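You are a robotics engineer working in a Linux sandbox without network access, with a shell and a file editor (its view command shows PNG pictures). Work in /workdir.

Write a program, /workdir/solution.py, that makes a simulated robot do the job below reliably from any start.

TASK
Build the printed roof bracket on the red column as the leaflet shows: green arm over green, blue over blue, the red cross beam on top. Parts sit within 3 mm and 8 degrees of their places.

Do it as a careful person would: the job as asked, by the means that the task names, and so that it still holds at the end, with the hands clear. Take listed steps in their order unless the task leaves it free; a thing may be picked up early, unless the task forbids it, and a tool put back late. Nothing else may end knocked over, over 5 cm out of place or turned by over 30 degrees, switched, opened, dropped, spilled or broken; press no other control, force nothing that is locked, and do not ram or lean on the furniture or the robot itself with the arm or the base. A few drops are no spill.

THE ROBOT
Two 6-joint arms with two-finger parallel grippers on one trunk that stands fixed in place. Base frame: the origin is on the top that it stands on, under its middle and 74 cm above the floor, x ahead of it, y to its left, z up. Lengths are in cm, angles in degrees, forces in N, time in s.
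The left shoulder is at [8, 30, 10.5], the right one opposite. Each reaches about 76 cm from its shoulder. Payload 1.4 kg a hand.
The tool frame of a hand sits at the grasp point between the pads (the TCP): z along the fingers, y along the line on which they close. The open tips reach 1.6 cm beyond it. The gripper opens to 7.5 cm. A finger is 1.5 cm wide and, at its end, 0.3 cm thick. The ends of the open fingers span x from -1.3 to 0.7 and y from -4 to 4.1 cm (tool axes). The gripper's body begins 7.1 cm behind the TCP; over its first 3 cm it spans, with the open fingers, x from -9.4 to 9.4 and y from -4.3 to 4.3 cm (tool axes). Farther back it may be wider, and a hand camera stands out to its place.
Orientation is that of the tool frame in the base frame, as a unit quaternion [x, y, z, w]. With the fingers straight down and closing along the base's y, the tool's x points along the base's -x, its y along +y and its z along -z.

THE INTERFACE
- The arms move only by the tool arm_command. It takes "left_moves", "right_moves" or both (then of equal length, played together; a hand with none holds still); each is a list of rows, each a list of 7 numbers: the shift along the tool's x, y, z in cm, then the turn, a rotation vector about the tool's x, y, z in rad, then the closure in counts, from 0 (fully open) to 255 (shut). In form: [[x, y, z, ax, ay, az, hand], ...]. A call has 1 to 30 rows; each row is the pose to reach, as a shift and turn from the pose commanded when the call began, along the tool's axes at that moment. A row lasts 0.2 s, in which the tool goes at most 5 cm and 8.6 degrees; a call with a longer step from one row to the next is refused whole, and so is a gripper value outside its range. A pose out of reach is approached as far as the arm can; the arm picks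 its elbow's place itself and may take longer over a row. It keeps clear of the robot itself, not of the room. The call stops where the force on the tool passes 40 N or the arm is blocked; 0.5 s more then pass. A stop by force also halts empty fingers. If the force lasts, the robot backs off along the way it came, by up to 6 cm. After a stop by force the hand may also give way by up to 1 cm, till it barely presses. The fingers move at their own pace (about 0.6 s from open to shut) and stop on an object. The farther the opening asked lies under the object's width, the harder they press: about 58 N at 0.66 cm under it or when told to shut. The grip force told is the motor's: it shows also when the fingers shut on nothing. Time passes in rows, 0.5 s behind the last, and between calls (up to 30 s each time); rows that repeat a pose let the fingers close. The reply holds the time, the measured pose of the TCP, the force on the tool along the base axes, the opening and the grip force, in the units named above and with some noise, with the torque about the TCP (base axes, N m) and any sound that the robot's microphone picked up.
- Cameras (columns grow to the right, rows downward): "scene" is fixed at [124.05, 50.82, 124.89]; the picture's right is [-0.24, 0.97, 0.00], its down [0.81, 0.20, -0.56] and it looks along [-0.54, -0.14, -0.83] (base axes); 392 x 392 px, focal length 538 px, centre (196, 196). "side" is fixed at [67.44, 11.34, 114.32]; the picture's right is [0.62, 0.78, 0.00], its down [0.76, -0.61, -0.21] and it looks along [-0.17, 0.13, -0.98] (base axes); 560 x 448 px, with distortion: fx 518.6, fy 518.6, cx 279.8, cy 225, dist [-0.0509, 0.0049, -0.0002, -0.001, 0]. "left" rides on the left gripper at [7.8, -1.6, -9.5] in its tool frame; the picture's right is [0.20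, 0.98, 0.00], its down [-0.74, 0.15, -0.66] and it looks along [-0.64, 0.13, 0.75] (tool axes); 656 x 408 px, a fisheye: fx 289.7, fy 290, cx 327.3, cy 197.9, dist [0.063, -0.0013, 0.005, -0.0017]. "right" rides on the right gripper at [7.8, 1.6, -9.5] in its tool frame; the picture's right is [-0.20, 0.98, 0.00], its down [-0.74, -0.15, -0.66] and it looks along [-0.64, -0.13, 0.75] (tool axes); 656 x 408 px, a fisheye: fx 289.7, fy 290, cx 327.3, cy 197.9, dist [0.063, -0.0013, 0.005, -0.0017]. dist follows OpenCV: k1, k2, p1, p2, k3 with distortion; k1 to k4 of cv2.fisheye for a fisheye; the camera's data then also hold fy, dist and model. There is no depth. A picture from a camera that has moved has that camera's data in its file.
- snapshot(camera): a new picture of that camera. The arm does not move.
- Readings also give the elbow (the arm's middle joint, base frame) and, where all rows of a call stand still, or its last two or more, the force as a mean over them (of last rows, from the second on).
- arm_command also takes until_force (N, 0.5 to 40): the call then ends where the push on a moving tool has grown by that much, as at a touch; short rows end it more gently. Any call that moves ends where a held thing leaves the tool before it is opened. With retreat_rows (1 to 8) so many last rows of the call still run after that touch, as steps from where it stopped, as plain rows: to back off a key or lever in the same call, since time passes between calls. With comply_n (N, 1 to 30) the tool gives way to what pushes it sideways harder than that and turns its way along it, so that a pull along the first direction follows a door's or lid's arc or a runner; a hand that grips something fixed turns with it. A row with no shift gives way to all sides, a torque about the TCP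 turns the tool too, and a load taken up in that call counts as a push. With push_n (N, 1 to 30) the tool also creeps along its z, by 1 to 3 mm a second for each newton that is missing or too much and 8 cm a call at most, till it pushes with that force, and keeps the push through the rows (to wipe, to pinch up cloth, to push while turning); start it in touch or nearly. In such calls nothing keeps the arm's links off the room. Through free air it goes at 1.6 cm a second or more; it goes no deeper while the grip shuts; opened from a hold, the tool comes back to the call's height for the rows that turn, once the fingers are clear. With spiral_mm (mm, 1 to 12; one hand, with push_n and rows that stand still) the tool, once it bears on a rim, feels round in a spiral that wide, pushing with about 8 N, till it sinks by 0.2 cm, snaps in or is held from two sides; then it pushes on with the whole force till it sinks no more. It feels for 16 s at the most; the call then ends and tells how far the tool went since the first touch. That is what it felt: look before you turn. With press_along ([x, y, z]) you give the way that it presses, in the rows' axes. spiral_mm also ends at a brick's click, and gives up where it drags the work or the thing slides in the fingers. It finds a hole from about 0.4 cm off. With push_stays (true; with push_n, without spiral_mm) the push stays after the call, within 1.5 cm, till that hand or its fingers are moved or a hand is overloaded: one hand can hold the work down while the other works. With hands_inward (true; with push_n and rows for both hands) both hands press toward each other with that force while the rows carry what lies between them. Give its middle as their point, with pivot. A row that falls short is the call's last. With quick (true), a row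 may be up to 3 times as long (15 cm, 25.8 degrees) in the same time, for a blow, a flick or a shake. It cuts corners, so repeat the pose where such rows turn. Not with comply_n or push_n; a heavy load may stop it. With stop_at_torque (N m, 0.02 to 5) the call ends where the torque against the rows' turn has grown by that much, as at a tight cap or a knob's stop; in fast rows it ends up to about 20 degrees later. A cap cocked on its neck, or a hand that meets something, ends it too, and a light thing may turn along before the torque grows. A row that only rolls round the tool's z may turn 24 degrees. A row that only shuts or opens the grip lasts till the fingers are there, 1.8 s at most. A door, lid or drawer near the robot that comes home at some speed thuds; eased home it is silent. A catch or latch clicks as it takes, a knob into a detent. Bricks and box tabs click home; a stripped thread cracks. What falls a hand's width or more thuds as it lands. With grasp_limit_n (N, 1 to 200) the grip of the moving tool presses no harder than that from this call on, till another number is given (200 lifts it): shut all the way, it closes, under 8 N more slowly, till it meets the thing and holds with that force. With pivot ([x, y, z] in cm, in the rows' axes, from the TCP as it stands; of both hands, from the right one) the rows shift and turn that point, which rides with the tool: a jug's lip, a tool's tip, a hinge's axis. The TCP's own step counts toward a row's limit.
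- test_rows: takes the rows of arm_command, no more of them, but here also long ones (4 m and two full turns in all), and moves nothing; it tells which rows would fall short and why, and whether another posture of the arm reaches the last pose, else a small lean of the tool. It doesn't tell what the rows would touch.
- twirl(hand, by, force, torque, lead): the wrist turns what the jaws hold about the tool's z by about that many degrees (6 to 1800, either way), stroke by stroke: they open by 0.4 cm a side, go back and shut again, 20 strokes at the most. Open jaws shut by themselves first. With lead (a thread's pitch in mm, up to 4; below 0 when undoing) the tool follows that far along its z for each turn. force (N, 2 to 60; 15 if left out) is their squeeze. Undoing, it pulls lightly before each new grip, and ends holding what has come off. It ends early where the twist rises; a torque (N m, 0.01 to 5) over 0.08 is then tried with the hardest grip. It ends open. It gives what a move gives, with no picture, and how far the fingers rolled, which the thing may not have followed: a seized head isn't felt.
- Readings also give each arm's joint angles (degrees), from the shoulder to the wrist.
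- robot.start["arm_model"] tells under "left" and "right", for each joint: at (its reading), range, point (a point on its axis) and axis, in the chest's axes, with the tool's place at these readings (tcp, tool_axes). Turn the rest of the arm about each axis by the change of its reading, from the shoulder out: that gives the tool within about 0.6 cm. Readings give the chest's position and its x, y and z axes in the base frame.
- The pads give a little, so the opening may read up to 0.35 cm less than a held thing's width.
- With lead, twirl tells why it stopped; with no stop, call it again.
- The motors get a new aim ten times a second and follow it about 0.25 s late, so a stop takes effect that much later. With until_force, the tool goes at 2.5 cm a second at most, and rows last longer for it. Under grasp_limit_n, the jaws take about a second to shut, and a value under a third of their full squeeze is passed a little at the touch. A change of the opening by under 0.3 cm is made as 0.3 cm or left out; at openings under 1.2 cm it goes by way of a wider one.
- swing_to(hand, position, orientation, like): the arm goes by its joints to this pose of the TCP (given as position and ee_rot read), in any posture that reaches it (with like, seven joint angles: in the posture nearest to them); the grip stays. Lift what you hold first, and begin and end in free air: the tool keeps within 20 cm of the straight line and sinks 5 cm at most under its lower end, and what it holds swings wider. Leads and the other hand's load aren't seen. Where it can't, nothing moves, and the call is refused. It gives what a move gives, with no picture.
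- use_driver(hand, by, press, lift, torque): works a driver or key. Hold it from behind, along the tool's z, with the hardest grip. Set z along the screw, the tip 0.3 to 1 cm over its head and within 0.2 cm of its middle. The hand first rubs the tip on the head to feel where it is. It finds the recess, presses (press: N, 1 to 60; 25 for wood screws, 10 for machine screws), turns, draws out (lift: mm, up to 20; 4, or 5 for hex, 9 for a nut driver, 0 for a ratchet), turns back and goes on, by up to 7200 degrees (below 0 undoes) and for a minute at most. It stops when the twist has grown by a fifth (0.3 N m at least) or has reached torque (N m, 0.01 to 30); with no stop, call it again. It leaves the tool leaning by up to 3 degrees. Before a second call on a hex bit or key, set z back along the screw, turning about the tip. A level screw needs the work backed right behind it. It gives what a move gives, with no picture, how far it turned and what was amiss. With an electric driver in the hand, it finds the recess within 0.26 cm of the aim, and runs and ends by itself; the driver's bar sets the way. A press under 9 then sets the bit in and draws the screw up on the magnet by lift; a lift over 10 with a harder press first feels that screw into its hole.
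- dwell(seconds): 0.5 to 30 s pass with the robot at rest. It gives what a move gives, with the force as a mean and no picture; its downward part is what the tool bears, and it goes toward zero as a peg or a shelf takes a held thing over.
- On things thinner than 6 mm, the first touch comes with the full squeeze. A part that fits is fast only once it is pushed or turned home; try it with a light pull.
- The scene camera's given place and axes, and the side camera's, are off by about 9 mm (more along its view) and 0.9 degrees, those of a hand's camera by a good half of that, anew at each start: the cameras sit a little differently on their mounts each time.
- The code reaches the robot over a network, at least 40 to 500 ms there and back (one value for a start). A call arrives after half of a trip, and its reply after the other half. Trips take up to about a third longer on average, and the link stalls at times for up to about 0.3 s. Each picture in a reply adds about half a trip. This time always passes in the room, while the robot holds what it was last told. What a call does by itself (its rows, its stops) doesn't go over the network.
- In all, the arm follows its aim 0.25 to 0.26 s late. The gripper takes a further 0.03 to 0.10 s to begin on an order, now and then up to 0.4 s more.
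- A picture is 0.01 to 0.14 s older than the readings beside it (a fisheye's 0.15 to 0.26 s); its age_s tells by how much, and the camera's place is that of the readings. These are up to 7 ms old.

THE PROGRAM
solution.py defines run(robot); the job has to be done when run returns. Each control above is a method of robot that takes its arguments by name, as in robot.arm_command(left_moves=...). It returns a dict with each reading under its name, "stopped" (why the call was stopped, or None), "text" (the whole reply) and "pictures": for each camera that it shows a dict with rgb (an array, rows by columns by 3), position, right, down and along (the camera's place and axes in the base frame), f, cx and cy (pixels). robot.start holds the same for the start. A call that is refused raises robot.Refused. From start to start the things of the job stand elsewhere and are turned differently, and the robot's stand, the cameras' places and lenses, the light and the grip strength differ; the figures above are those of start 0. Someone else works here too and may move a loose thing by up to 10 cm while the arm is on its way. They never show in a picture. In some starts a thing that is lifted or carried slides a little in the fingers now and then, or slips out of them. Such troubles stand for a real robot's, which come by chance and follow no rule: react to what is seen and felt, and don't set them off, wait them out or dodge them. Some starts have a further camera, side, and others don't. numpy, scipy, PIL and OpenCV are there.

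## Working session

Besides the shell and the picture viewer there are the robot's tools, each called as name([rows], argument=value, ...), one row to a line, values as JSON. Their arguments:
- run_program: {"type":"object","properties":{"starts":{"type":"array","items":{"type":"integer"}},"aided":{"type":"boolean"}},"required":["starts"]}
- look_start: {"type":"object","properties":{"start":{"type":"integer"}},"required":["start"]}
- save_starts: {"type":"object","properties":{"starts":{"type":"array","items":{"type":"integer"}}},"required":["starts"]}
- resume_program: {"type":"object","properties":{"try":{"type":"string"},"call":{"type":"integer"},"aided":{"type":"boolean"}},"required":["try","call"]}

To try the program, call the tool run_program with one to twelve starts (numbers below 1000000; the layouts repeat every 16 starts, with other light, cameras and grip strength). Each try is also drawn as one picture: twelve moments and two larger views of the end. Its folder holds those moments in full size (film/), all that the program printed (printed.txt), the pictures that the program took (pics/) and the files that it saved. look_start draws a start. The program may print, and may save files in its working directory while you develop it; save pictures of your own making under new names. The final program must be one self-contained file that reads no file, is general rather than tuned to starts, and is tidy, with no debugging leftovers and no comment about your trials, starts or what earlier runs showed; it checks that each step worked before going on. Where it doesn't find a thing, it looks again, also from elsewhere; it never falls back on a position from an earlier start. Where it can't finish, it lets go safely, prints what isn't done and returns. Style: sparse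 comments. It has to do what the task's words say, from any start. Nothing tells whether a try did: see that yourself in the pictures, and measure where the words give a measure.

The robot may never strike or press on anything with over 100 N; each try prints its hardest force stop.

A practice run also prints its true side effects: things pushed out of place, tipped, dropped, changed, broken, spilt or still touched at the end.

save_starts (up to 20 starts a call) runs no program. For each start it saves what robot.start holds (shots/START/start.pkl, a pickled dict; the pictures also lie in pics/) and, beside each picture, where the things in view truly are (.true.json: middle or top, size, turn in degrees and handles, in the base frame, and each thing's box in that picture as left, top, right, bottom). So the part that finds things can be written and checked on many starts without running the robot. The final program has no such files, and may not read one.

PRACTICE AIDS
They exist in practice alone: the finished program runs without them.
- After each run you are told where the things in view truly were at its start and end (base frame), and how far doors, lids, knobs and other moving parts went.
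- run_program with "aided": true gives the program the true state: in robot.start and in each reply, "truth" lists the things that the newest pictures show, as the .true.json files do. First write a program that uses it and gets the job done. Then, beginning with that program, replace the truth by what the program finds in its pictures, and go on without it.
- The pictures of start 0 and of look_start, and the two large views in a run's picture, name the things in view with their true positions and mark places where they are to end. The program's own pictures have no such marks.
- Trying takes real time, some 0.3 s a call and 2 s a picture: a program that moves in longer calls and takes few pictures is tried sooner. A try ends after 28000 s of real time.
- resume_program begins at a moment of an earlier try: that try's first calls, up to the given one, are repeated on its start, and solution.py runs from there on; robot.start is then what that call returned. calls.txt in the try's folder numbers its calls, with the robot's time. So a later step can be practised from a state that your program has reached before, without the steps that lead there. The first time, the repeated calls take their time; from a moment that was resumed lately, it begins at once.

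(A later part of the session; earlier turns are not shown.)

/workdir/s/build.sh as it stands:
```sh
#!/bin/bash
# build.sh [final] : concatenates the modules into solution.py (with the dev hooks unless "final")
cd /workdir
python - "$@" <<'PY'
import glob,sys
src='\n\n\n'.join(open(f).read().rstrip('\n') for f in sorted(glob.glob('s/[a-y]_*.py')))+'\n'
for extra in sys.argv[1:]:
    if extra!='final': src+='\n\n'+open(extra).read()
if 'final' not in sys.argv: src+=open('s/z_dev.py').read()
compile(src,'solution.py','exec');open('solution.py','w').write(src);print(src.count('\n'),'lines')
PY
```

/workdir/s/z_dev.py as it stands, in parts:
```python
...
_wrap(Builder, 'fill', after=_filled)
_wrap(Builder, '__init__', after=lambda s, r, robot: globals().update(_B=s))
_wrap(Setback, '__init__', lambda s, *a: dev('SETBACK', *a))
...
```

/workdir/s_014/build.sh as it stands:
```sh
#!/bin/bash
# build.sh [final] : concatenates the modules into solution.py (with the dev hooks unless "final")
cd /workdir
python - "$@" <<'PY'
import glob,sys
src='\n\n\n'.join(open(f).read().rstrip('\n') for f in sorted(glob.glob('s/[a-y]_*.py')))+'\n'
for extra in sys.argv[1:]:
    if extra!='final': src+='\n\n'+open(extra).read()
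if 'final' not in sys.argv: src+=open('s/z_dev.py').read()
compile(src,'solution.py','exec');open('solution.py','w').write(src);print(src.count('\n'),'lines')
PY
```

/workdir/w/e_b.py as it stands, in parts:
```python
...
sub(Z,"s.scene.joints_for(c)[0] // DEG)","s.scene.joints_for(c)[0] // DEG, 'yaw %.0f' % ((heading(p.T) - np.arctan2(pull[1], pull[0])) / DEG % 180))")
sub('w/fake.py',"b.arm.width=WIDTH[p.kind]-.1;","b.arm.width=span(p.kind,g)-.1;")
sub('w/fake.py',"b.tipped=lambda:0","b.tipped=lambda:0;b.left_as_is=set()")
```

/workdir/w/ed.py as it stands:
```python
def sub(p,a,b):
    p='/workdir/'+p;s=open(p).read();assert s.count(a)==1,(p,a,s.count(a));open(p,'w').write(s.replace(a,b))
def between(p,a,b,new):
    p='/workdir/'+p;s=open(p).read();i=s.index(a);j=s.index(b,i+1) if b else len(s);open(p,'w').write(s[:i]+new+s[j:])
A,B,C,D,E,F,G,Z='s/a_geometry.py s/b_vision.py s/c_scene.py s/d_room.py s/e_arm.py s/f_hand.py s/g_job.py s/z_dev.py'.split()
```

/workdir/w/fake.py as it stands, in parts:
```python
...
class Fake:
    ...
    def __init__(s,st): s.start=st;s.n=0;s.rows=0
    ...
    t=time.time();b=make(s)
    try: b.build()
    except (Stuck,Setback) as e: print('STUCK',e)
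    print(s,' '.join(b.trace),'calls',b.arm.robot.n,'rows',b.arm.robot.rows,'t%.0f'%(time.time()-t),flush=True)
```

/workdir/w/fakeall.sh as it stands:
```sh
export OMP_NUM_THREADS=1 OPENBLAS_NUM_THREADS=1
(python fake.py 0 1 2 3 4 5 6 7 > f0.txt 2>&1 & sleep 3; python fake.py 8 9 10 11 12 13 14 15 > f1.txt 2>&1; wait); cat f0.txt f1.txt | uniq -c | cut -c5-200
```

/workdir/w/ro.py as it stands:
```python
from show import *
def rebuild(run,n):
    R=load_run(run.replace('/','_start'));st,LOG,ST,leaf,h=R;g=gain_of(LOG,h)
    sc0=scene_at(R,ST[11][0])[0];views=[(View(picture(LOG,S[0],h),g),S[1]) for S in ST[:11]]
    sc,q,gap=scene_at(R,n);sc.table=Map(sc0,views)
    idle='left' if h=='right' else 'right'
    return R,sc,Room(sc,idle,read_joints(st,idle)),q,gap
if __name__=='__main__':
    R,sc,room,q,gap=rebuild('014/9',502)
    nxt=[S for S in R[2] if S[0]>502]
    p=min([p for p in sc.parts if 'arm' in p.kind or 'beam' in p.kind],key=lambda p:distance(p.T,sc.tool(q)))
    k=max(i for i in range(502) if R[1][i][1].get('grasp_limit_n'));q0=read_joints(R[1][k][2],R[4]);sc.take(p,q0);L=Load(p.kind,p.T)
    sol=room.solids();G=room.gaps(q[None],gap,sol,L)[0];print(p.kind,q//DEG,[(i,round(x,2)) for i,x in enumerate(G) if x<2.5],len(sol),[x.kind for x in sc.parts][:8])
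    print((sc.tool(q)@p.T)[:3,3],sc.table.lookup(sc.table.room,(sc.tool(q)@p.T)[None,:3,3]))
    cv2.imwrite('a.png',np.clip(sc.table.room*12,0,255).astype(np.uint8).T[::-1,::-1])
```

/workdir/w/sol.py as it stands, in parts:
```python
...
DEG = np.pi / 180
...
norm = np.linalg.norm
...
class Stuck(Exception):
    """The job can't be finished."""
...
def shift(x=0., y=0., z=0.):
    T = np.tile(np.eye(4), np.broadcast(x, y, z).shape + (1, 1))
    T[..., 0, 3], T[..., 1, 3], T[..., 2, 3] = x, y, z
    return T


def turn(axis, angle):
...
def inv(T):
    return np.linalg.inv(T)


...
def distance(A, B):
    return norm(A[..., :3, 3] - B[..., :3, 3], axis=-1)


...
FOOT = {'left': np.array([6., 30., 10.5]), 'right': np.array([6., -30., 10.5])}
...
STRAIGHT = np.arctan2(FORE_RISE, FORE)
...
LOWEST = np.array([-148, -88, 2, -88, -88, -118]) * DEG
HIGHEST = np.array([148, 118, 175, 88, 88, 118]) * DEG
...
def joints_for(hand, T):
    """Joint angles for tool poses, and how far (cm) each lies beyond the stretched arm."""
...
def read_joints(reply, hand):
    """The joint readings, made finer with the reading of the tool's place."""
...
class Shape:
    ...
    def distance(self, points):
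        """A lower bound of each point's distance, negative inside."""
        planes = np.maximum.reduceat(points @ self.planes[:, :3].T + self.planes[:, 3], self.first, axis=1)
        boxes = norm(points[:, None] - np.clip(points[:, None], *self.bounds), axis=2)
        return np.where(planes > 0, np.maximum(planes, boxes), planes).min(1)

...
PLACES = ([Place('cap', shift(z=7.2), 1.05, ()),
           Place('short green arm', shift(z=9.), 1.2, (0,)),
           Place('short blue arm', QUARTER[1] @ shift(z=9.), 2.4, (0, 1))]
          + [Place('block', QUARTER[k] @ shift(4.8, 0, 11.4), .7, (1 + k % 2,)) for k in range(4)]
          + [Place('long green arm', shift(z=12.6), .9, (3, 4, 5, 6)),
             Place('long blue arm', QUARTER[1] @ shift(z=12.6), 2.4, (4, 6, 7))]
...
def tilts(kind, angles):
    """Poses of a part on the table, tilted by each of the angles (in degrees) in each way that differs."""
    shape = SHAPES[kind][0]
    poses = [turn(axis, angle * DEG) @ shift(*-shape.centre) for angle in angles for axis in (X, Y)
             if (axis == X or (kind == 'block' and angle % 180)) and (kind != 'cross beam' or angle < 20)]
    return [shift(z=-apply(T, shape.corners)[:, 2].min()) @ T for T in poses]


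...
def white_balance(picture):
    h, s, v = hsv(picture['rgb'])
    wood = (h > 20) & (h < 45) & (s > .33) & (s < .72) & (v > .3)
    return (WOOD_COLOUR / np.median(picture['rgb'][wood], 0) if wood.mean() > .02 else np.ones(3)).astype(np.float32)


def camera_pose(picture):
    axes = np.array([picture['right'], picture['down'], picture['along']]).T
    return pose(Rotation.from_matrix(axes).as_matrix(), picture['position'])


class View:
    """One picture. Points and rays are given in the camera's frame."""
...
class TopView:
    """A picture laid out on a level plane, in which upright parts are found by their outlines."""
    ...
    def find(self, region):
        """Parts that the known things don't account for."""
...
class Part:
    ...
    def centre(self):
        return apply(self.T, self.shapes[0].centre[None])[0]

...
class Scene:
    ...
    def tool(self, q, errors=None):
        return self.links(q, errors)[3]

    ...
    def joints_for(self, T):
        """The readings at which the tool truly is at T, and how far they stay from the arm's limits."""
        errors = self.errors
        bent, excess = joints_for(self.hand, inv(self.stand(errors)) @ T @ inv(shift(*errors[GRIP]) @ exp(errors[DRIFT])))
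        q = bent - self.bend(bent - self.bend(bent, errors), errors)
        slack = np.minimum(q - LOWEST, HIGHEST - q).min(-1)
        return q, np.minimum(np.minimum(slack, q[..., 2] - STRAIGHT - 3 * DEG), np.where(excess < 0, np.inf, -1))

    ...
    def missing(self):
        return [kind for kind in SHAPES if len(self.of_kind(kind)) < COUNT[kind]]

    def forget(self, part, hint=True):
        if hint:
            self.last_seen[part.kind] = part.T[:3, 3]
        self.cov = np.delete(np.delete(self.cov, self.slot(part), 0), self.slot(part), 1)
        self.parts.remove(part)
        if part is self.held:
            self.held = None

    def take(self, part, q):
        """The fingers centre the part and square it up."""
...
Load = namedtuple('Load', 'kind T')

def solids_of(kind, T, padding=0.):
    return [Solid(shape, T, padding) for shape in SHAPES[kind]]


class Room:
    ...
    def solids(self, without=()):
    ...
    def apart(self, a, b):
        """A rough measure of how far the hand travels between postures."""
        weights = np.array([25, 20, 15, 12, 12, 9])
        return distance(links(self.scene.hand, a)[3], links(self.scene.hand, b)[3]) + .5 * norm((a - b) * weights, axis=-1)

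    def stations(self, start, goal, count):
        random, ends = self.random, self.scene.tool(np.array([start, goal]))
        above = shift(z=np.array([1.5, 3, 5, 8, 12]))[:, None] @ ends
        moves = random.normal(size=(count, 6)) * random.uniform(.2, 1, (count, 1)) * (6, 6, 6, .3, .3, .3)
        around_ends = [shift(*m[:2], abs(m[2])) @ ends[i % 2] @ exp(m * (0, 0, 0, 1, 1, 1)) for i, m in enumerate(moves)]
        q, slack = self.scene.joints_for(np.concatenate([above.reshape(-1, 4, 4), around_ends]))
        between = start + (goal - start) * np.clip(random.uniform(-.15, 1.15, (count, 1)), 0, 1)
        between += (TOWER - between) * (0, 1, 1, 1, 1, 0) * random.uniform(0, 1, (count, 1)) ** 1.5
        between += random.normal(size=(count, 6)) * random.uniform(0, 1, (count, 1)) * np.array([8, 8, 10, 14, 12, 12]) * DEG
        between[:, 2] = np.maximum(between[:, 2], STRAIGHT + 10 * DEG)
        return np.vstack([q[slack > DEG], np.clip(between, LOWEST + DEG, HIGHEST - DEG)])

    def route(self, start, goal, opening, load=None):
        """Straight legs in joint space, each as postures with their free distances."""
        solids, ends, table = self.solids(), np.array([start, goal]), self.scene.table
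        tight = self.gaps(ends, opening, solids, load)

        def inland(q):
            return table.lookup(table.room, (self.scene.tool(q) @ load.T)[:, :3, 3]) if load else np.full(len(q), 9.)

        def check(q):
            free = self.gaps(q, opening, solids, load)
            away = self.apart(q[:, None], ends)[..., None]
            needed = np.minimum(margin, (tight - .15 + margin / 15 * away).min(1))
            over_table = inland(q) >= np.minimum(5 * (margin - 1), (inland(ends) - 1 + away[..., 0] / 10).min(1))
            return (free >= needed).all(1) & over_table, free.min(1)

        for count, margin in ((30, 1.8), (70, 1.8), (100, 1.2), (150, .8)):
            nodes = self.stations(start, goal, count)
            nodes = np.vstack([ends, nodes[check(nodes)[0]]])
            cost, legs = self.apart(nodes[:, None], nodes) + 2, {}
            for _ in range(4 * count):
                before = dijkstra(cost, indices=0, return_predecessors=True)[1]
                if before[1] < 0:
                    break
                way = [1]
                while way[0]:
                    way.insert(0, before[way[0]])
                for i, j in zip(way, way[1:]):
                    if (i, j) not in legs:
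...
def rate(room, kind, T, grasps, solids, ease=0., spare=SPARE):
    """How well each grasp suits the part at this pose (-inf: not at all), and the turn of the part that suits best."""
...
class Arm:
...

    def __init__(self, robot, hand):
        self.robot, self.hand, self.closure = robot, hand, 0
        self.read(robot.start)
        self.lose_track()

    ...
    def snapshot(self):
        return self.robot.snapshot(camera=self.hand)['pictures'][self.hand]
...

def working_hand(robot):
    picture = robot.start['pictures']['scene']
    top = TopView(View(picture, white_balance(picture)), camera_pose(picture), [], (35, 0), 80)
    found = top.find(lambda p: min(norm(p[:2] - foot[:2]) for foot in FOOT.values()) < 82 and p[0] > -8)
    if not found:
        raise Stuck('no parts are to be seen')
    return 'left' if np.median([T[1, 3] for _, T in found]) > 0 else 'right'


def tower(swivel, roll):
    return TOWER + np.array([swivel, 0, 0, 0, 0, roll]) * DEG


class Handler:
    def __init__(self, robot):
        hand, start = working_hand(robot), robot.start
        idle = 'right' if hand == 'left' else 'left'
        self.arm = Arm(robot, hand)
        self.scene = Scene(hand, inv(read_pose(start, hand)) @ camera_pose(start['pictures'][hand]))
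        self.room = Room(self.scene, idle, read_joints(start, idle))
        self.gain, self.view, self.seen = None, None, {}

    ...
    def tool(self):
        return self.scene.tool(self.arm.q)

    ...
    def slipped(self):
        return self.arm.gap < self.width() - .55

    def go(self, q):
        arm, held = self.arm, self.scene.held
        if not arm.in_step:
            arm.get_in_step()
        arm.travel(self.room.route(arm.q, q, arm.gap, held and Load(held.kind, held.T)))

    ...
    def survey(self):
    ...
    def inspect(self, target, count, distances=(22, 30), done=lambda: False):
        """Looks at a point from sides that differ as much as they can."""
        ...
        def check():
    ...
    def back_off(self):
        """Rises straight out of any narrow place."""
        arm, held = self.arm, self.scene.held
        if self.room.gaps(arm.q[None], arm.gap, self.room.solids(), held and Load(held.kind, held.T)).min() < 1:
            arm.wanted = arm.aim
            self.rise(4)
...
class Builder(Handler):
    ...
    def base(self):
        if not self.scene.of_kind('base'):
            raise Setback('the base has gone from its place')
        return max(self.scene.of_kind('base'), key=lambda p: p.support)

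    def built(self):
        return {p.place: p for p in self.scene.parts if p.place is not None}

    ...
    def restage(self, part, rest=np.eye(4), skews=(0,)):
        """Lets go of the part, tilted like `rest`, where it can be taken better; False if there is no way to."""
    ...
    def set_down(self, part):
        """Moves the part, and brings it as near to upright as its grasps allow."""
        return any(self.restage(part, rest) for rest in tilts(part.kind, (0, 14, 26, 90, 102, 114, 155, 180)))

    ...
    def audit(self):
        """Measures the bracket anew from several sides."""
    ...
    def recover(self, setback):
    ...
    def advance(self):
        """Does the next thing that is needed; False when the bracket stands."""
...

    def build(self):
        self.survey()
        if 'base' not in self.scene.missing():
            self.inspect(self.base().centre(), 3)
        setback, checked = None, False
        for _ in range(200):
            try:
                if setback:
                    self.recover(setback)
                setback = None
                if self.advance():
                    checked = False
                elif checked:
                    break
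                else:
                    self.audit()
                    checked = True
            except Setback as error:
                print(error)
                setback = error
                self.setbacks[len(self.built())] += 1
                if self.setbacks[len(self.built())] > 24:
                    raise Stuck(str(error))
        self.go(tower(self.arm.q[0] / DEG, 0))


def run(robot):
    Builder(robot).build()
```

```bash
cd /workdir/w; cat > e1.py <<'EOF'
from ed import *
sub(D,'''    def route(self, start, goal, opening, load=None):''','''    def thread(self, ends, clear):
        """Stations through narrow places: trees of free legs grow from both ends until they meet."""
        nodes, ways, random = ends, [[0], [1]], self.random
        for side in [0, 1] * 20:
            mine, others = ([i for i, way in enumerate(ways) if way[0] == s] for s in (side, 1 - side))
            joins = others[-3:] + list(random.choice(others, 3))
            nearby = nodes[random.choice(mine[-40:], 40)] + random.normal(size=(40, 6)) * np.array([8, 10, 14, 18, 20, 25]) * DEG
            targets = np.vstack([nodes[joins], within_limits(nearby), self.stations(*ends, 4)[-4:]])
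            lengths = self.apart(targets[:, None], nodes[mine])
            origins, lengths = np.array(mine)[lengths.argmin(1)], lengths.min(1) + 1e-6
            legs, done, alive = targets - nodes[origins], np.zeros(len(targets)), np.arange(len(targets))
            while len(alive):
                onward = np.minimum(1, done[alive] + 1.2 / lengths[alive])
                free = clear(nodes[origins[alive]] + onward[:, None] * legs[alive])
                done[alive[free]] = onward[free]
                alive = alive[free & (onward < 1)]
            for k, join in enumerate(joins):
                if done[k] == 1:
                    return nodes[ways[origins[k]][1:] + ways[join][1:]]
            grown = np.flatnonzero(done * lengths > 2)
            ways += [ways[origins[k]] + [len(ways) + n] for n, k in enumerate(grown)]
            nodes = np.vstack([nodes, nodes[origins[grown]] + .8 * done[grown, None] * legs[grown]])
        return nodes[:0]

    def route(self, start, goal, opening, load=None):''')
sub(D,'''        between[:, 2] = np.maximum(between[:, 2], STRAIGHT + 10 * DEG)
        return np.vstack([q[slack > DEG], np.clip(between, LOWEST + DEG, HIGHEST - DEG)])''','''        return np.vstack([q[slack > DEG], within_limits(between)])''')
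sub(D,'''def solids_of(''','''def within_limits(q):
    return np.clip(q, np.maximum(LOWEST + DEG, (-9, -9, STRAIGHT + 10 * DEG, -9, -9, -9)), HIGHEST - DEG)


def solids_of(''')
sub(D,'''        def check(q):
''','''        def check(q, extra=0.):
''')
sub(D,'''(free >= needed).all(1)''','''(free >= needed + extra).all(1)''')
sub(D,'''        for count, margin in ((30, 1.8), (70, 1.8), (100, 1.2), (150, .8)):
            nodes = self.stations(start, goal, count)
''','''        for count, margin in ((30, 1.8), (70, 1.8), (0, 1.4), (0, 1.), (0, .7)):
            nodes = self.stations(start, goal, count) if count else self.thread(ends, lambda q: check(q, .1)[0])
''')
sub(D,'''            for _ in range(4 * count):''','''            for _ in range(3 * count or 400):''')
EOF
python e1.py; cat load.py | head -20; sed -i 's/for yaw in (0,20,40,60)/for yaw in (0,40)/' ro2.py
cat > ro2.py <<'EOF'
from ro import *
import time
R,sc,room,q,gap=rebuild('014/9',502)
p=min([p for p in sc.parts if 'arm' in p.kind or 'beam' in p.kind],key=lambda p:distance(p.T,sc.tool(q)))
k=max(i for i in range(502) if R[1][i][1].get('grasp_limit_n'));q0=read_joints(R[1][k][2],R[4]);sc.take(p,q0);L=Load(p.kind,p.T)
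th=room.thread
def thread(*a):
    t=time.time();r=th(*a);print('   thread',len(r),'%.1f'%(time.time()-t));return r
room.thread=thread
for xy in [(27.52,21.35),(23.17,-4.32),(25.83,20.69)]:
  for yaw in (0,40):
    T=shift(*xy)@turn(Z,yaw*DEG)
    s,tw=rate(room,p.kind,T,inv(p.T)[None],room.solids(),.15)
    if s[0]==-np.inf: continue
    g=sc.joints_for(shift(z=3.5)@T@tw[0]@inv(p.T))[0]
    t=time.time()
    try: r=room.route(q,g,gap,L);r=len(r),sum(len(x[0]) for x in r),[round(x[1].min(),1) for x in r]
    except Setback: r=None
    print(xy,yaw,g//DEG,r,'%.1f'%(time.time()-t))
EOF
OMP_NUM_THREADS=1 python ro2.py
```

```text
import sys,time,pickle,json,glob,os
import numpy as np
np.set_printoptions(precision=2,suppress=True,linewidth=190)
SRC=''.join(open(f).read() for f in sorted(glob.glob('/workdir/s/[a-y]_*.py')))
open('/workdir/w/sol.py','w').write(SRC)
sys.path.insert(0,'/workdir/w')
from sol import *
import sol
NAME={'cap block':'cap','bearing block':'block','column base':'base'}
def truth_of(s):
    out={}
    for f in glob.glob(f'/workdir/shots/{s%16}/pics/*.true.json')+glob.glob(f'/workdir/shots/{s%16+16}/pics/*.true.json'):
        for x in json.load(open(f))['things']: out[(x['name'],tuple(x['centre']))]=x
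    return [(NAME.get(x['name'],x['name']),shift(*x['centre'][:2])@turn(Z,x['yaw']*DEG)) for x in out.values()]
def overlay(view,sc,q,gap,s=1.5,extra=[]):
    im=cv2.resize(np.clip(view.image,0,255).astype(np.uint8)[:,:,::-1],None,fx=s,fy=s,interpolation=cv2.INTER_CUBIC)
    b=sc.bodies(q,gap)+extra;e,c=view.outline(b,[i for i,x in enumerate(b) if x.part is not None])
    if len(c):
        off,ok=view.fine_border(e,c,1.5);ok=(ok&(np.abs(off)<1)).any(0)
        for (x,y),k in zip(view.project(e.rays),ok): cv2.circle(im,(int((x+.5)*s*16-8),int((y+.5)*s*16-8)),12,(255,255,255) if k else (255,0,255),-1,cv2.LINE_AA,4)
   thread 4 0.7
(27.52, 21.35) 0 [-33. -31. 145.  40.  15.  26.] (3, 88, [np.float64(1.2), np.float64(3.0), np.float64(1.2)]) 5.5
(27.52, 21.35) 40 [-42. -13. 132.  56.  29.  77.] (5, 82, [np.float64(1.2), np.float64(1.7), np.float64(1.9), np.float64(2.2), np.float64(2.2)]) 1.4
   thread 3 0.5
(23.17, -4.32) 0 [-75.  17. 100.  53.  28.  69.] (3, 98, [np.float64(1.2), np.float64(2.7), np.float64(1.2)]) 6.0
   thread 5 0.7
(23.17, -4.32) 40 [-51.  23.  92.  64. -31. -92.] (3, 78, [np.float64(1.2), np.float64(1.5), np.float64(2.6)]) 6.3
   thread 7 0.9
(25.83, 20.69) 0 [-38. -34. 146.  44.  18.  31.] (4, 84, [np.float64(1.2), np.float64(1.8), np.float64(2.1), np.float64(1.1)]) 6.4
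   thread 5 0.7
(25.83, 20.69) 40 [-47. -14. 133.  59.  29.  82.] (3, 91, [np.float64(1.2), np.float64(2.3), np.float64(1.8)]) 5.9
```

```bash
cd /workdir/w; cat > e1.py <<'EOF'
from ed import *
sub(D,'((30, 1.8), (70, 1.8), (0, 1.4), (0, 1.), (0, .7))','((30, 1.8), (50, 1.8), (0, 1.8), (0, 1.3), (0, .8))')
sub(D,'range(3 * count or 400)','range(2 * count or 400)')
sub(G,'''        return any(self.restage(part, rest) for rest in tilts(part.kind, (0, 14, 26, 90, 102, 114, 155, 180)))''',
'''        angles = (0, 14, 26, 90, 102, 114) + (180,) * (part is self.scene.held)
        return any(self.restage(part, rest) for rest in tilts(part.kind, angles))''')
between(G,'    def build(self):',None,'''    def build(self):
        self.survey()
        if 'base' not in self.scene.missing():
            self.inspect(self.base().centre(), 3)
        setback, checked = None, False
        for _ in range(250):
            try:
                if setback:
                    self.recover(setback)
                setback = None
                if self.advance():
                    checked = False
                elif checked:
                    return
                else:
                    self.audit()
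                    checked = True
            except Setback as error:
                print(error)
                setback = error
                self.setbacks[len(self.built())] += 1
                if self.setbacks[len(self.built())] > 24:
                    break
        raise Stuck('too many setbacks')

    def withdraw(self):
        """Sets down what the hand still holds and takes it clear of everything."""
        for _ in range(5):
            try:
                self.back_off()
                held = self.scene.held
                if held and self.slipped():
                    self.scene.forget(held)
                elif held and not self.set_down(held):
                    continue
                return self.go(tower(self.arm.q[0] / DEG, 0))
            except Setback as error:
                print(error)
        print('the hand could not be taken clear')

    def report(self):
        undone = [place.kind for i, place in enumerate(PLACES) if i not in self.built()]
        askew = [part.kind for part in self.left_as_is if part in self.built().values()]
        if undone:
            print('not built in:', ', '.join(undone))
        if askew:
            print('not seated well:', ', '.join(askew))
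        if not undone + askew:
            print('the bracket stands')


def run(robot):
    hand = working_hand(robot)
    if hand is None:
        print('nothing is built: no parts are to be seen')
        return
    builder = Builder(robot, hand)
    try:
        builder.build()
    except (Stuck, Setback, robot.Refused, np.linalg.LinAlgError, ValueError) as error:
        print('giving up:', error)
    builder.withdraw()
    builder.report()
''')
sub(G,'''    def __init__(self, robot):
        super().__init__(robot)''','''    def __init__(self, robot, hand):
        super().__init__(robot, hand)''')
between(F,'def working_hand(robot):','def tower(','''def working_hand(robot):
    """The hand on whose side the parts lie."""
    picture = robot.start['pictures']['scene']
    for _ in range(3):
        top = TopView(View(picture, white_balance(picture)), camera_pose(picture), [], (35, 0), 80)
        found = top.find(lambda p: min(norm(p[:2] - foot[:2]) for foot in FOOT.values()) < 82 and p[0] > -8)
        if found:
            return 'left' if np.median([T[1, 3] for _, T in found]) > 0 else 'right'
        picture = robot.snapshot(camera='scene')['pictures']['scene']


''')
sub(F,'''    def __init__(self, robot):
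        hand, start = working_hand(robot), robot.start
        idle = 'right' if hand == 'left' else 'left'
''','''    def __init__(self, robot, hand):
        start, idle = robot.start, 'right' if hand == 'left' else 'left'
''')
sub(Z,"after=lambda s, r, robot: globals()","after=lambda s, r, *a: globals()")
sub('w/fake.py','    try: b.build()\n','    try: b.build();b.withdraw()\n')
EOF
python e1.py; bash fakeall.sh
```

```text
  1 0 B* B* dB65-10 B* dB69-10 B* C SG SB B B B B LG LB B B B B CB calls 318 rows 2223 t30
  1 1 B* B* B* B* dB69-10 B* B* C SG SB B B B B LG LB B B B B CB calls 338 rows 2303 t35
  1 2 B* B* dB68-10 B* dB73-10 dB67-3 B* dB76-9 dB67-9 B* C SG SB B B B B LG LB B B B B CB calls 361 rows 2519 t45
  1 3 B* B* B* B* C SG SB B B B B LG LB B B B B CB calls 298 rows 2033 t24
  1 4 B* B* SG~ B* dB70-10 dB61-6 B* dB73-10 dB66-10 B* C SG SB B B B B LG LB B B B B CB calls 367 rows 2463 t32
  1 5 B* B* dB66-10 B* dB70-10 B* dB76-10 dB68-10 B* C SG SB B B B B LG LB B B B B CB calls 348 rows 2422 t38
  1 6 B* B* B* B* B* B* C SG SB B B B B LG LB B B B B CB* CB calls 343 rows 2201 t33
  1 7 B* CB* dB69-10 B* C SG SB B B B B LG LB B B B B CB calls 294 rows 2012 t27
  1 8 B* B* CB* dB69-9 B* C SG SB B B B B LG LB B B B B CB calls 309 rows 2266 t43
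  1 9 B* CB* B* dB75-10 dB67-10 B* C SG SB B B B B LG LB B B B B CB calls 318 rows 2222 t32
  1 10 B* C SG SB B B B B LG LB B B B B* B CB calls 268 rows 1796 t16
  1 11 B* C SG SB B B B B LG LB B B B B CB calls 253 rows 1681 t20
  1 12 B* dB67-10 B* C SG SB B B B B LG LB B B B B CB calls 278 rows 1984 t28
  1 13 B* dB66-10 B* C SG SB B B B B LG LB B B B* B B CB calls 293 rows 2011 t23
  1 14 B* B* B* dB74-8 dB66-7 B* C SG SB B B B B LG LB B B B B CB calls 317 rows 2262 t33
  1 15 B* dB61-10 B* dB65-10 dB56-8 B* CB* C SG SB B B B B LG LB B B B B CB calls 328 rows 2193 t40
```

```bash
cd /workdir; s/build.sh; cp -r s s_015
```

```text
2274 lines
```

run_program(starts=[0,3,5,6,7,9,14,15], aided=true)

```text
start 0: the program ran to its end; ended at 1100 s after 609 calls; force stops 0; side effects: none; picture: runs/015_start0/film.png
truly, at the start (base frame, cm): column base middle [45.7, 35.3, 4.1], turned 47.0 degrees; cap block middle [27.4, -5.2, 1.5], turned -67.0 degrees; short green arm middle [42.2, 10.0, 1.6], turned 160.0 degrees; short blue arm middle [55.7, 22.5, 1.6], turned 134.0 degrees; bearing block middle [22.0, 7.1, 1.1], turned -74.0 degrees; bearing block middle [34.0, 7.7, 1.1], turned -26.0 degrees; bearing block middle [47.1, 21.4, 1.1], turned -22.0 degrees; bearing block middle [30.7, 33.3, 1.1], turned -31.0 degrees; long green arm middle [19.4, 22.6, 1.6], turned 25.0 degrees; long blue arm middle [32.1, 19.0, 1.6], turned 59.0 degrees; bearing block middle [57.2, 27.9, 1.1], turned -170.0 degrees; bearing block middle [33.8, 44.2, 1.1], turned 157.0 degrees; bearing block middle [74.4, 36.8, 1.1], turned 119.0 degrees; bearing block middle [71.3, 32.4, 1.1], turned 58.0 degrees; cross beam middle [61.1, 51.3, 1.0], turned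 85.0 degrees; leaflet middle [27.0, 60.3, 13.3], turned 46.0 degrees
truly, at the end (base frame, cm): column base middle [45.7, 35.3, 4.1], turned 47.0 degrees; cap block middle [45.7, 35.3, 8.7], turned 137.0 degrees; short green arm middle [45.7, 35.4, 10.6], turned -133.0 degrees; short blue arm middle [45.7, 35.4, 10.6], turned 137.0 degrees; bearing block middle [42.2, 38.7, 12.5], turned -43.0 degrees; bearing block middle [51.8, 41.8, 16.0], turned -133.0 degrees; bearing block middle [39.9, 28.9, 16.0], turned 47.0 degrees; bearing block middle [42.5, 31.8, 12.5], turned 47.0 degrees; long green arm middle [45.8, 35.4, 14.1], turned 47.0 degrees; long blue arm middle [45.8, 35.4, 14.1], turned -43.0 degrees; bearing block middle [39.3, 41.4, 16.0], turned -43.0 degrees; bearing block middle [49.0, 38.8, 12.5], turned 47.0 degrees; bearing block middle [49.2, 32.1, 12.5], turned -43.0 degrees; bearing block middle [52.2, 29.4, 16.0], turned 137.0 degrees; cross beam middle [45.9, 35.3, 17.2], turned 137.0 degrees; leaflet middle [27.0, 60.3, 13.3], turned 46.0 degrees
no room for the fingers at the block
the bracket stands
calls 609 looks 115 sim 1100 cpu 77 real 1139

start 3: the program ran to its end; ended at 1115 s after 595 calls; force stops 0; side effects: none; picture: runs/015_start3/film.png
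truly, at the start (base frame, cm): column base middle [32.6, -34.5, 4.1], turned -47.0 degrees; cap block middle [-0.1, -12.4, 1.5], turned 157.0 degrees; short green arm middle [23.7, -0.2, 1.6], turned -146.0 degrees; short blue arm middle [18.1, -19.3, 1.6], turned -47.0 degrees; bearing block middle [24.1, -9.7, 1.1], turned -109.0 degrees; bearing block middle [18.6, -29.7, 1.1], turned -48.0 degrees; bearing block middle [21.1, -40.2, 1.1], turned 172.0 degrees; bearing block middle [24.9, -52.0, 1.1], turned -94.0 degrees; long green arm middle [36.1, -18.8, 1.6], turned -40.0 degrees; long blue arm middle [22.5, -17.3, 1.6], turned -44.0 degrees; bearing block middle [15.5, -35.1, 1.1], turned -132.0 degrees; bearing block middle [56.2, -70.0, 1.1], turned -151.0 degrees; bearing block middle [38.9, -60.8, 1.1], turned 108.0 degrees; bearing block middle [31.7, -55.2, 1.1], turned 79.0 degrees; cross beam middle [52.6, -47.3, 1.0], turned 9.0 degrees; leaflet middle [56.5, -10.9, 13.3], turned -43.0 degrees
truly, at the end (base frame, cm): column base middle [32.6, -34.5, 4.1], turned -47.0 degrees; cap block middle [32.7, -34.5, 8.7], turned 133.0 degrees; short green arm middle [32.7, -34.4, 10.6], turned -137.0 degrees; short blue arm middle [32.7, -34.5, 10.6], turned -46.0 degrees; bearing block middle [39.2, -28.4, 16.0], turned -137.0 degrees; bearing block middle [36.0, -37.9, 12.5], turned 134.0 degrees; bearing block middle [36.2, -31.2, 12.5], turned -137.0 degrees; bearing block middle [26.3, -40.5, 16.0], turned -137.0 degrees; long green arm middle [32.7, -34.4, 14.1], turned 43.0 degrees; long blue arm middle [32.7, -34.5, 14.1], turned -47.0 degrees; bearing block middle [29.2, -37.7, 12.5], turned 43.0 degrees; bearing block middle [26.7, -28.1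, 16.0], turned -47.0 degrees; bearing block middle [29.4, -31.0, 12.5], turned 134.0 degrees; bearing block middle [38.8, -40.9, 16.0], turned 133.0 degrees; cross beam middle [32.7, -34.5, 17.2], turned 43.0 degrees; leaflet middle [56.5, -10.9, 13.3], turned -43.0 degrees
right hand out of reach, approached as far as the arm can
right hand out of reach, approached as far as the arm can
right hand out of reach, approached as far as the arm can
right hand out of reach, approached as far as the arm can
right hand out of reach, approached as far as the arm can
right hand out of reach, approached as far as the arm can
right hand out of reach, approached as far as the arm can
right hand out of reach, approached as far as the arm can
the block does not go in
right hand out of reach, approached as far as the arm can
the bracket stands
calls 595 looks 113 sim 1114 cpu 85 real 1167

start 5: the program ran to its end; ended at 3736 s after 1492 calls; force stops 0; side effects: none; picture: runs/015_start5/film.png
truly, at the start (base frame, cm): column base middle [45.6, 34.1, 4.1], turned 46.0 degrees; cap block middle [26.8, 6.7, 1.5], turned 153.0 degrees; short green arm middle [21.0, 29.0, 1.6], turned -145.0 degrees; short blue arm middle [19.9, -2.7, 1.6], turned 20.0 degrees; bearing block middle [46.0, 14.6, 1.1], turned 81.0 degrees; bearing block middle [34.7, 38.4, 1.1], turned 43.0 degrees; bearing block middle [41.1, 20.2, 1.1], turned 59.0 degrees; bearing block middle [53.0, 22.3, 1.1], turned -65.0 degrees; long green arm middle [25.5, 26.0, 1.6], turned 48.0 degrees; long blue arm middle [27.4, 21.0, 1.6], turned 43.0 degrees; bearing block middle [43.1, 9.2, 1.1], turned 163.0 degrees; bearing block middle [80.6, 43.2, 1.1], turned 7.0 degrees; bearing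 block middle [76.0, 36.1, 1.1], turned -161.0 degrees; bearing block middle [72.4, 29.8, 1.1], turned 81.0 degrees; cross beam middle [59.4, 51.6, 1.0], turned 90.0 degrees; leaflet middle [27.5, 56.7, 13.3], turned 45.0 degrees
truly, at the end (base frame, cm): column base middle [51.1, 35.7, 4.1], turned 45.0 degrees; cap block middle [26.8, 6.7, 1.5], turned 153.0 degrees; short green arm middle [21.0, 29.0, 1.6], turned -145.0 degrees; short blue arm middle [19.9, -2.7, 1.6], turned 20.0 degrees; bearing block middle [46.0, 14.6, 1.1], turned 81.0 degrees; bearing block middle [33.5, 14.8, 1.1], turned -82.0 degrees; bearing block middle [41.1, 20.2, 1.1], turned 59.0 degrees; bearing block middle [15.3, 7.6, 1.1], turned -80.0 degrees; long green arm middle [25.5, 26.0, 1.6], turned 48.0 degrees; long blue arm middle [27.4, 21.0, 1.6], turned 43.0 degrees; bearing block middle [43.1, 9.2, 1.1], turned 163.0 degrees; bearing block middle [80.6, 43.2, 1.1], turned 7.0 degrees; bearing block middle [73.0, 37.5, 1.5], turned -114.0 degrees; bearing block middle [50.5, 19.8, 1.1], turned 50.0 degrees; cross beam middle [59.4, 51.6, 1.0], turned 90.0 degrees; picture panel middle [-11.3, -18.4, 4.9], turned 45.0 degrees
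cannot find the block
cannot find the block
cannot find the block
cannot find the block
cannot find the block
cannot find the block
left hand out of reach, approached as far as the arm can
cannot find the block
cannot find the block
cannot find the block
cannot find the block
cannot find the block
cannot find the block
cannot find the block
cannot find the block
cannot find the block
cannot find the block
cannot find the block
cannot find the block
cannot find the block
cannot find the block
cannot find the block
cannot find the block
cannot find the block
cannot find the block
giving up: too many setbacks
not built in: cap, short green arm, short blue arm, block, block, block, block, long green arm, long blue arm, block, block, block, block, cross beam
calls 1492 looks 696 sim 3736 cpu 393 real 2997

start 6: the program ran to its end; ended at 928 s after 586 calls; force stops 0; side effects: none; picture: runs/015_start6/film.png
truly, at the start (base frame, cm): column base middle [44.9, 39.4, 4.1], turned 23.0 degrees; cap block middle [18.8, -0.9, 1.5], turned 164.0 degrees; short green arm middle [33.1, 17.9, 1.6], turned 36.0 degrees; short blue arm middle [34.0, 10.4, 1.6], turned -142.0 degrees; bearing block middle [43.9, 12.4, 1.1], turned 46.0 degrees; bearing block middle [62.3, 22.1, 1.1], turned 17.0 degrees; bearing block middle [51.0, 19.9, 1.1], turned -152.0 degrees; bearing block middle [33.6, 31.6, 1.1], turned 60.0 degrees; long green arm middle [16.4, 24.0, 1.6], turned -145.0 degrees; long blue arm middle [26.8, 19.2, 1.6], turned 40.0 degrees; bearing block middle [63.4, 31.6, 1.1], turned 39.0 degrees; bearing block middle [64.0, 41.0, 1.1], turned 103.0 degrees; bearing block middle [70.9, 34.2, 1.1], turned 105.0 degrees; bearing block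 middle [54.5, 29.1, 1.1], turned 177.0 degrees; cross beam middle [71.9, 61.2, 1.0], turned 27.0 degrees; leaflet middle [26.5, 60.6, 13.3], turned 51.0 degrees
truly, at the end (base frame, cm): column base middle [44.9, 39.4, 4.1], turned 23.0 degrees; cap block middle [44.9, 39.4, 8.7], turned -155.0 degrees; short green arm middle [44.9, 39.4, 10.6], turned 25.0 degrees; short blue arm middle [44.9, 39.4, 10.6], turned -65.0 degrees; bearing block middle [46.9, 35.1, 12.5], turned -65.0 degrees; bearing block middle [53.0, 43.2, 16.0], turned 25.0 degrees; bearing block middle [40.5, 37.4, 12.5], turned -155.0 degrees; bearing block middle [49.2, 41.4, 12.5], turned 25.0 degrees; long green arm middle [45.0, 39.5, 14.1], turned -155.0 degrees; long blue arm middle [44.9, 39.5, 14.1], turned -65.0 degrees; bearing block middle [37.0, 35.9, 16.0], turned 25.0 degrees; bearing block middle [48.6, 31.5, 16.0], turned 115.0 degrees; bearing block middle [41.3, 47.5, 16.0], turned 115.0 degrees; bearing block middle [42.9, 43.7, 12.4], turned 115.0 degrees; cross beam middle [44.9, 39.5, 17.2], turned 25.0 degrees; leaflet middle [26.5, 60.6, 13.3], turned 51.0 degrees
the cap does not go in
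the bracket stands
calls 586 looks 112 sim 928 cpu 70 real 1025

start 7: the program ran to its end; ended at 1333 s after 741 calls; force stops 0; side effects: none; picture: runs/015_start7/film.png
truly, at the start (base frame, cm): column base middle [48.7, 39.4, 4.1], turned 46.0 degrees; cap block middle [27.4, -3.7, 1.5], turned 159.0 degrees; short green arm middle [46.1, 5.8, 1.6], turned 31.0 degrees; short blue arm middle [38.9, 10.9, 1.6], turned 76.0 degrees; bearing block middle [54.7, 19.6, 1.1], turned -46.0 degrees; bearing block middle [28.1, 14.8, 1.1], turned 60.0 degrees; bearing block middle [33.4, 38.1, 1.1], turned -135.0 degrees; bearing block middle [32.2, 18.8, 1.1], turned -54.0 degrees; long green arm middle [25.8, 26.5, 1.6], turned 45.0 degrees; long blue arm middle [28.4, 23.4, 1.6], turned 43.0 degrees; bearing block middle [61.4, 21.7, 1.1], turned -55.0 degrees; bearing block middle [49.8, 17.7, 1.1], turned 44.0 degrees; bearing block middle [61.5, 30.9, 1.1], turned -153.0 degrees; bearing block middle [74.9, 36.1, 1.1], turned -6.0 degrees; cross beam middle [65.8, 56.3, 1.0], turned 21.0 degrees; leaflet middle [31.1, 62.5, 13.3], turned 45.0 degrees
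truly, at the end (base frame, cm): column base middle [48.7, 39.4, 4.1], turned 46.0 degrees; cap block middle [48.7, 39.4, 8.7], turned -44.0 degrees; short green arm middle [48.8, 39.4, 10.6], turned 46.0 degrees; short blue arm middle [48.8, 39.4, 10.6], turned 136.0 degrees; bearing block middle [55.1, 33.4, 16.0], turned -44.0 degrees; bearing block middle [52.1, 42.9, 12.5], turned 46.0 degrees; bearing block middle [54.9, 45.8, 16.0], turned -134.0 degrees; bearing block middle [42.7, 33.2, 16.0], turned 46.0 degrees; long green arm middle [48.8, 39.5, 14.1], turned 46.0 degrees; long blue arm middle [48.7, 39.5, 14.1], turned -44.0 degrees; bearing block middle [52.2, 36.1, 12.5], turned -44.0 degrees; bearing block middle [45.3, 42.8, 12.4], turned -44.0 degrees; bearing block middle [42.4, 45.6, 16.0], turned 136.0 degrees; bearing block middle [45.4, 36.0, 12.5], turned 46.0 degrees; cross beam middle [48.8, 39.5, 17.2], turned 46.0 degrees; leaflet middle [31.1, 62.5, 13.3], turned 45.0 degrees
the long green arm does not show where it was
the long blue arm does not go in
the long blue arm does not go in
the long blue arm does not go in
the long blue arm does not go in
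the long blue arm does not go in
the long blue arm does not go in
the long blue arm does not go in
the long blue arm does not go in
the long blue arm does not go in
the bracket stands
calls 741 looks 133 sim 1333 cpu 85 real 1592

start 9: the program ran to its end; ended at 2989 s after 1374 calls; force stops 0; side effects: none; picture: runs/015_start9/film.png
truly, at the start (base frame, cm): column base middle [48.1, 30.7, 4.1], turned 40.0 degrees; cap block middle [15.2, 6.0, 1.5], turned 108.0 degrees; short green arm middle [28.8, 31.0, 1.6], turned -130.0 degrees; short blue arm middle [16.2, 22.0, 1.6], turned -147.0 degrees; bearing block middle [50.5, 5.6, 1.1], turned -130.0 degrees; bearing block middle [26.7, -3.6, 1.1], turned -51.0 degrees; bearing block middle [43.9, -1.5, 1.1], turned -61.0 degrees; bearing block middle [37.4, -3.1, 1.1], turned -180.0 degrees; long green arm middle [25.8, 19.4, 1.6], turned 45.0 degrees; long blue arm middle [32.1, 9.8, 1.6], turned -171.0 degrees; bearing block middle [55.2, 19.6, 1.1], turned 9.0 degrees; bearing block middle [43.0, 15.8, 1.1], turned -132.0 degrees; bearing block middle [69.9, 25.9, 1.1], turned -162.0 degrees; bearing block middle [81.0, 38.5, 1.1], turned -174.0 degrees; cross beam middle [63.4, 50.3, 1.0], turned -28.0 degrees; leaflet middle [28.6, 54.3, 13.3], turned 50.0 degrees
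truly, at the end (base frame, cm): column base middle [47.8, 30.7, 4.1], turned 39.0 degrees; cap block middle [15.2, 6.0, 1.5], turned 108.0 degrees; short green arm middle [28.8, 31.0, 1.6], turned -130.0 degrees; short blue arm middle [16.2, 22.0, 1.6], turned -147.0 degrees; bearing block middle [50.5, 5.6, 1.1], turned -130.0 degrees; bearing block middle [26.7, -3.6, 1.1], turned -51.0 degrees; bearing block middle [43.9, -1.5, 1.1], turned -61.0 degrees; bearing block middle [37.4, -3.1, 1.1], turned -180.0 degrees; long green arm middle [25.8, 19.4, 1.6], turned 45.0 degrees; long blue arm middle [31.2, 1.3, 1.6], turned -172.0 degrees; bearing block middle [52.8, 14.4, 1.1], turned 14.0 degrees; bearing block middle [43.0, 15.8, 1.1], turned -132.0 degrees; bearing block middle [29.4, 9.3, 1.1], turned 138.0 degrees; bearing block middle [77.0, 41.5, 1.4], turned 165.0 degrees; cross beam middle [57.8, 48.1, 1.0], turned -78.0 degrees
cannot find the block
cannot find the block
cannot find the block
cannot find the block
cannot find the block
cannot find the block
cannot find the block
cannot find the block
cannot find the block
cannot find the block
cannot find the block
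cannot find the block
cannot find the block
cannot find the block
cannot find the block
cannot find the block
cannot find the block
cannot find the block
cannot find the block
cannot find the block
cannot find the block
cannot find the block
cannot find the block
cannot find the block
cannot find the block
giving up: too many setbacks
not built in: cap, short green arm, short blue arm, block, block, block, block, long green arm, long blue arm, block, block, block, block, cross beam
calls 1374 looks 645 sim 2989 cpu 345 real 2518

start 14: the program ran to its end; ended at 83 s after 36 calls; force stops 0; side effects: none; picture: runs/015_start14/film.png
truly, at the start (base frame, cm): column base middle [45.6, 26.9, 4.1], turned 48.0 degrees; cap block middle [15.6, -4.4, 1.5], turned 103.0 degrees; short green arm middle [30.7, 13.3, 1.6], turned -152.0 degrees; short blue arm middle [46.5, 7.8, 1.6], turned 141.0 degrees; bearing block middle [34.8, 3.3, 1.1], turned -132.0 degrees; bearing block middle [19.4, 3.8, 1.1], turned -112.0 degrees; bearing block middle [37.3, -3.3, 1.1], turned 152.0 degrees; bearing block middle [56.5, 8.1, 1.1], turned -75.0 degrees; long green arm middle [23.1, 23.5, 1.6], turned 50.0 degrees; long blue arm middle [25.6, 19.5, 1.6], turned 45.0 degrees; bearing block middle [67.9, 25.0, 1.1], turned 163.0 degrees; bearing block middle [65.4, 18.9, 1.1], turned -26.0 degrees; bearing block middle [52.0, 15.4, 1.1], turned 73.0 degrees; bearing block middle [79.5, 36.6, 1.1], turned -41.0 degrees; cross beam middle [60.3, 44.6, 1.0], turned 91.0 degrees; leaflet middle [31.1, 53.5, 13.3], turned 46.0 degrees
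truly, at the end (base frame, cm): column base middle [49.5, 31.2, 4.1], turned 48.0 degrees; cap block middle [15.6, -4.4, 1.5], turned 103.0 degrees; short green arm middle [30.7, 13.3, 1.6], turned -152.0 degrees; short blue arm middle [46.5, 7.8, 1.6], turned 141.0 degrees; bearing block middle [34.8, 3.3, 1.1], turned -132.0 degrees; bearing block middle [19.4, 3.8, 1.1], turned -112.0 degrees; bearing block middle [37.3, -3.3, 1.1], turned 152.0 degrees; bearing block middle [56.5, 8.1, 1.1], turned -75.0 degrees; long green arm middle [23.1, 23.5, 1.6], turned 50.0 degrees; long blue arm middle [25.6, 19.5, 1.6], turned 45.0 degrees; bearing block middle [67.9, 25.0, 1.1], turned 163.0 degrees; bearing block middle [65.4, 18.9, 1.1], turned -26.0 degrees; bearing block middle [52.0, 15.4, 1.1], turned 73.0 degrees; bearing block middle [79.5, 36.6, 1.1], turned -41.0 degrees; cross beam middle [60.3, 44.6, 1.0], turned 91.0 degrees; leaflet middle [31.1, 53.5, 13.3], turned 46.0 degrees
no room for the fingers at the block
the base has gone from its place
the base has gone from its place
the base has gone from its place
the base has gone from its place
the base has gone from its place
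the base has gone from its place
the base has gone from its place
the base has gone from its place
the base has gone from its place
the base has gone from its place
the base has gone from its place
the base has gone from its place
the base has gone from its place
the base has gone from its place
the base has gone from its place
the base has gone from its place
the base has gone from its place
the base has gone from its place
the base has gone from its place
the base has gone from its place
the base has gone from its place
the base has gone from its place
the base has gone from its place
the base has gone from its place
giving up: too many setbacks
not built in: cap, short green arm, short blue arm, block, block, block, block, long green arm, long blue arm, block, block, block, block, cross beam
calls 36 looks 15 sim 83 cpu 16 real 86

start 15: the program ran to its end; ended at 1102 s after 598 calls; force stops 0; side effects: none; picture: runs/015_start15/film.png
truly, at the start (base frame, cm): column base middle [49.2, 29.6, 4.1], turned 38.0 degrees; cap block middle [24.5, 13.6, 1.5], turned -30.0 degrees; short green arm middle [34.1, -8.9, 1.6], turned -105.0 degrees; short blue arm middle [19.9, 3.1, 1.6], turned 172.0 degrees; bearing block middle [45.3, 2.9, 1.1], turned 39.0 degrees; bearing block middle [42.1, 8.7, 1.1], turned -38.0 degrees; bearing block middle [50.0, 7.7, 1.1], turned 151.0 degrees; bearing block middle [46.6, 13.6, 1.1], turned -173.0 degrees; long green arm middle [22.4, 27.5, 1.6], turned -125.0 degrees; long blue arm middle [37.3, 12.1, 1.6], turned -130.0 degrees; bearing block middle [42.7, 45.3, 1.1], turned -132.0 degrees; bearing block middle [67.3, 25.9, 1.1], turned -50.0 degrees; bearing block middle [64.3, 21.2,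 1.1], turned -103.0 degrees; bearing block middle [71.3, 29.7, 1.1], turned -103.0 degrees; cross beam middle [67.4, 53.4, 1.0], turned -79.0 degrees; leaflet middle [28.2, 54.1, 13.3], turned 44.0 degrees
truly, at the end (base frame, cm): column base middle [49.1, 29.6, 4.1], turned 38.0 degrees; cap block middle [49.2, 29.6, 8.7], turned 127.0 degrees; short green arm middle [49.2, 29.7, 10.6], turned 38.0 degrees; short blue arm middle [49.2, 29.7, 10.6], turned 127.0 degrees; bearing block middle [53.0, 32.5, 12.5], turned 38.0 degrees; bearing block middle [52.1, 25.9, 12.4], turned -52.0 degrees; bearing block middle [56.3, 35.0, 16.0], turned -142.0 degrees; bearing block middle [43.9, 36.6, 16.0], turned 128.0 degrees; long green arm middle [49.3, 29.6, 14.1], turned -142.0 degrees; long blue arm middle [49.3, 29.6, 14.1], turned 128.0 degrees; bearing block middle [42.4, 24.3, 16.0], turned -142.0 degrees; bearing block middle [45.4, 26.7, 12.5], turned 38.0 degrees; bearing block middle [46.3, 33.5, 12.5], turned 127.0 degrees; bearing block middle [54.6, 22.7, 16.0], turned -52.0 degrees; cross beam middle [49.3, 29.5, 17.2], turned -52.0 degrees; leaflet middle [28.2, 54.1, 13.3], turned 44.0 degrees
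no room for the fingers at the block
the bracket stands
calls 598 looks 118 sim 1102 cpu 88 real 1167
```

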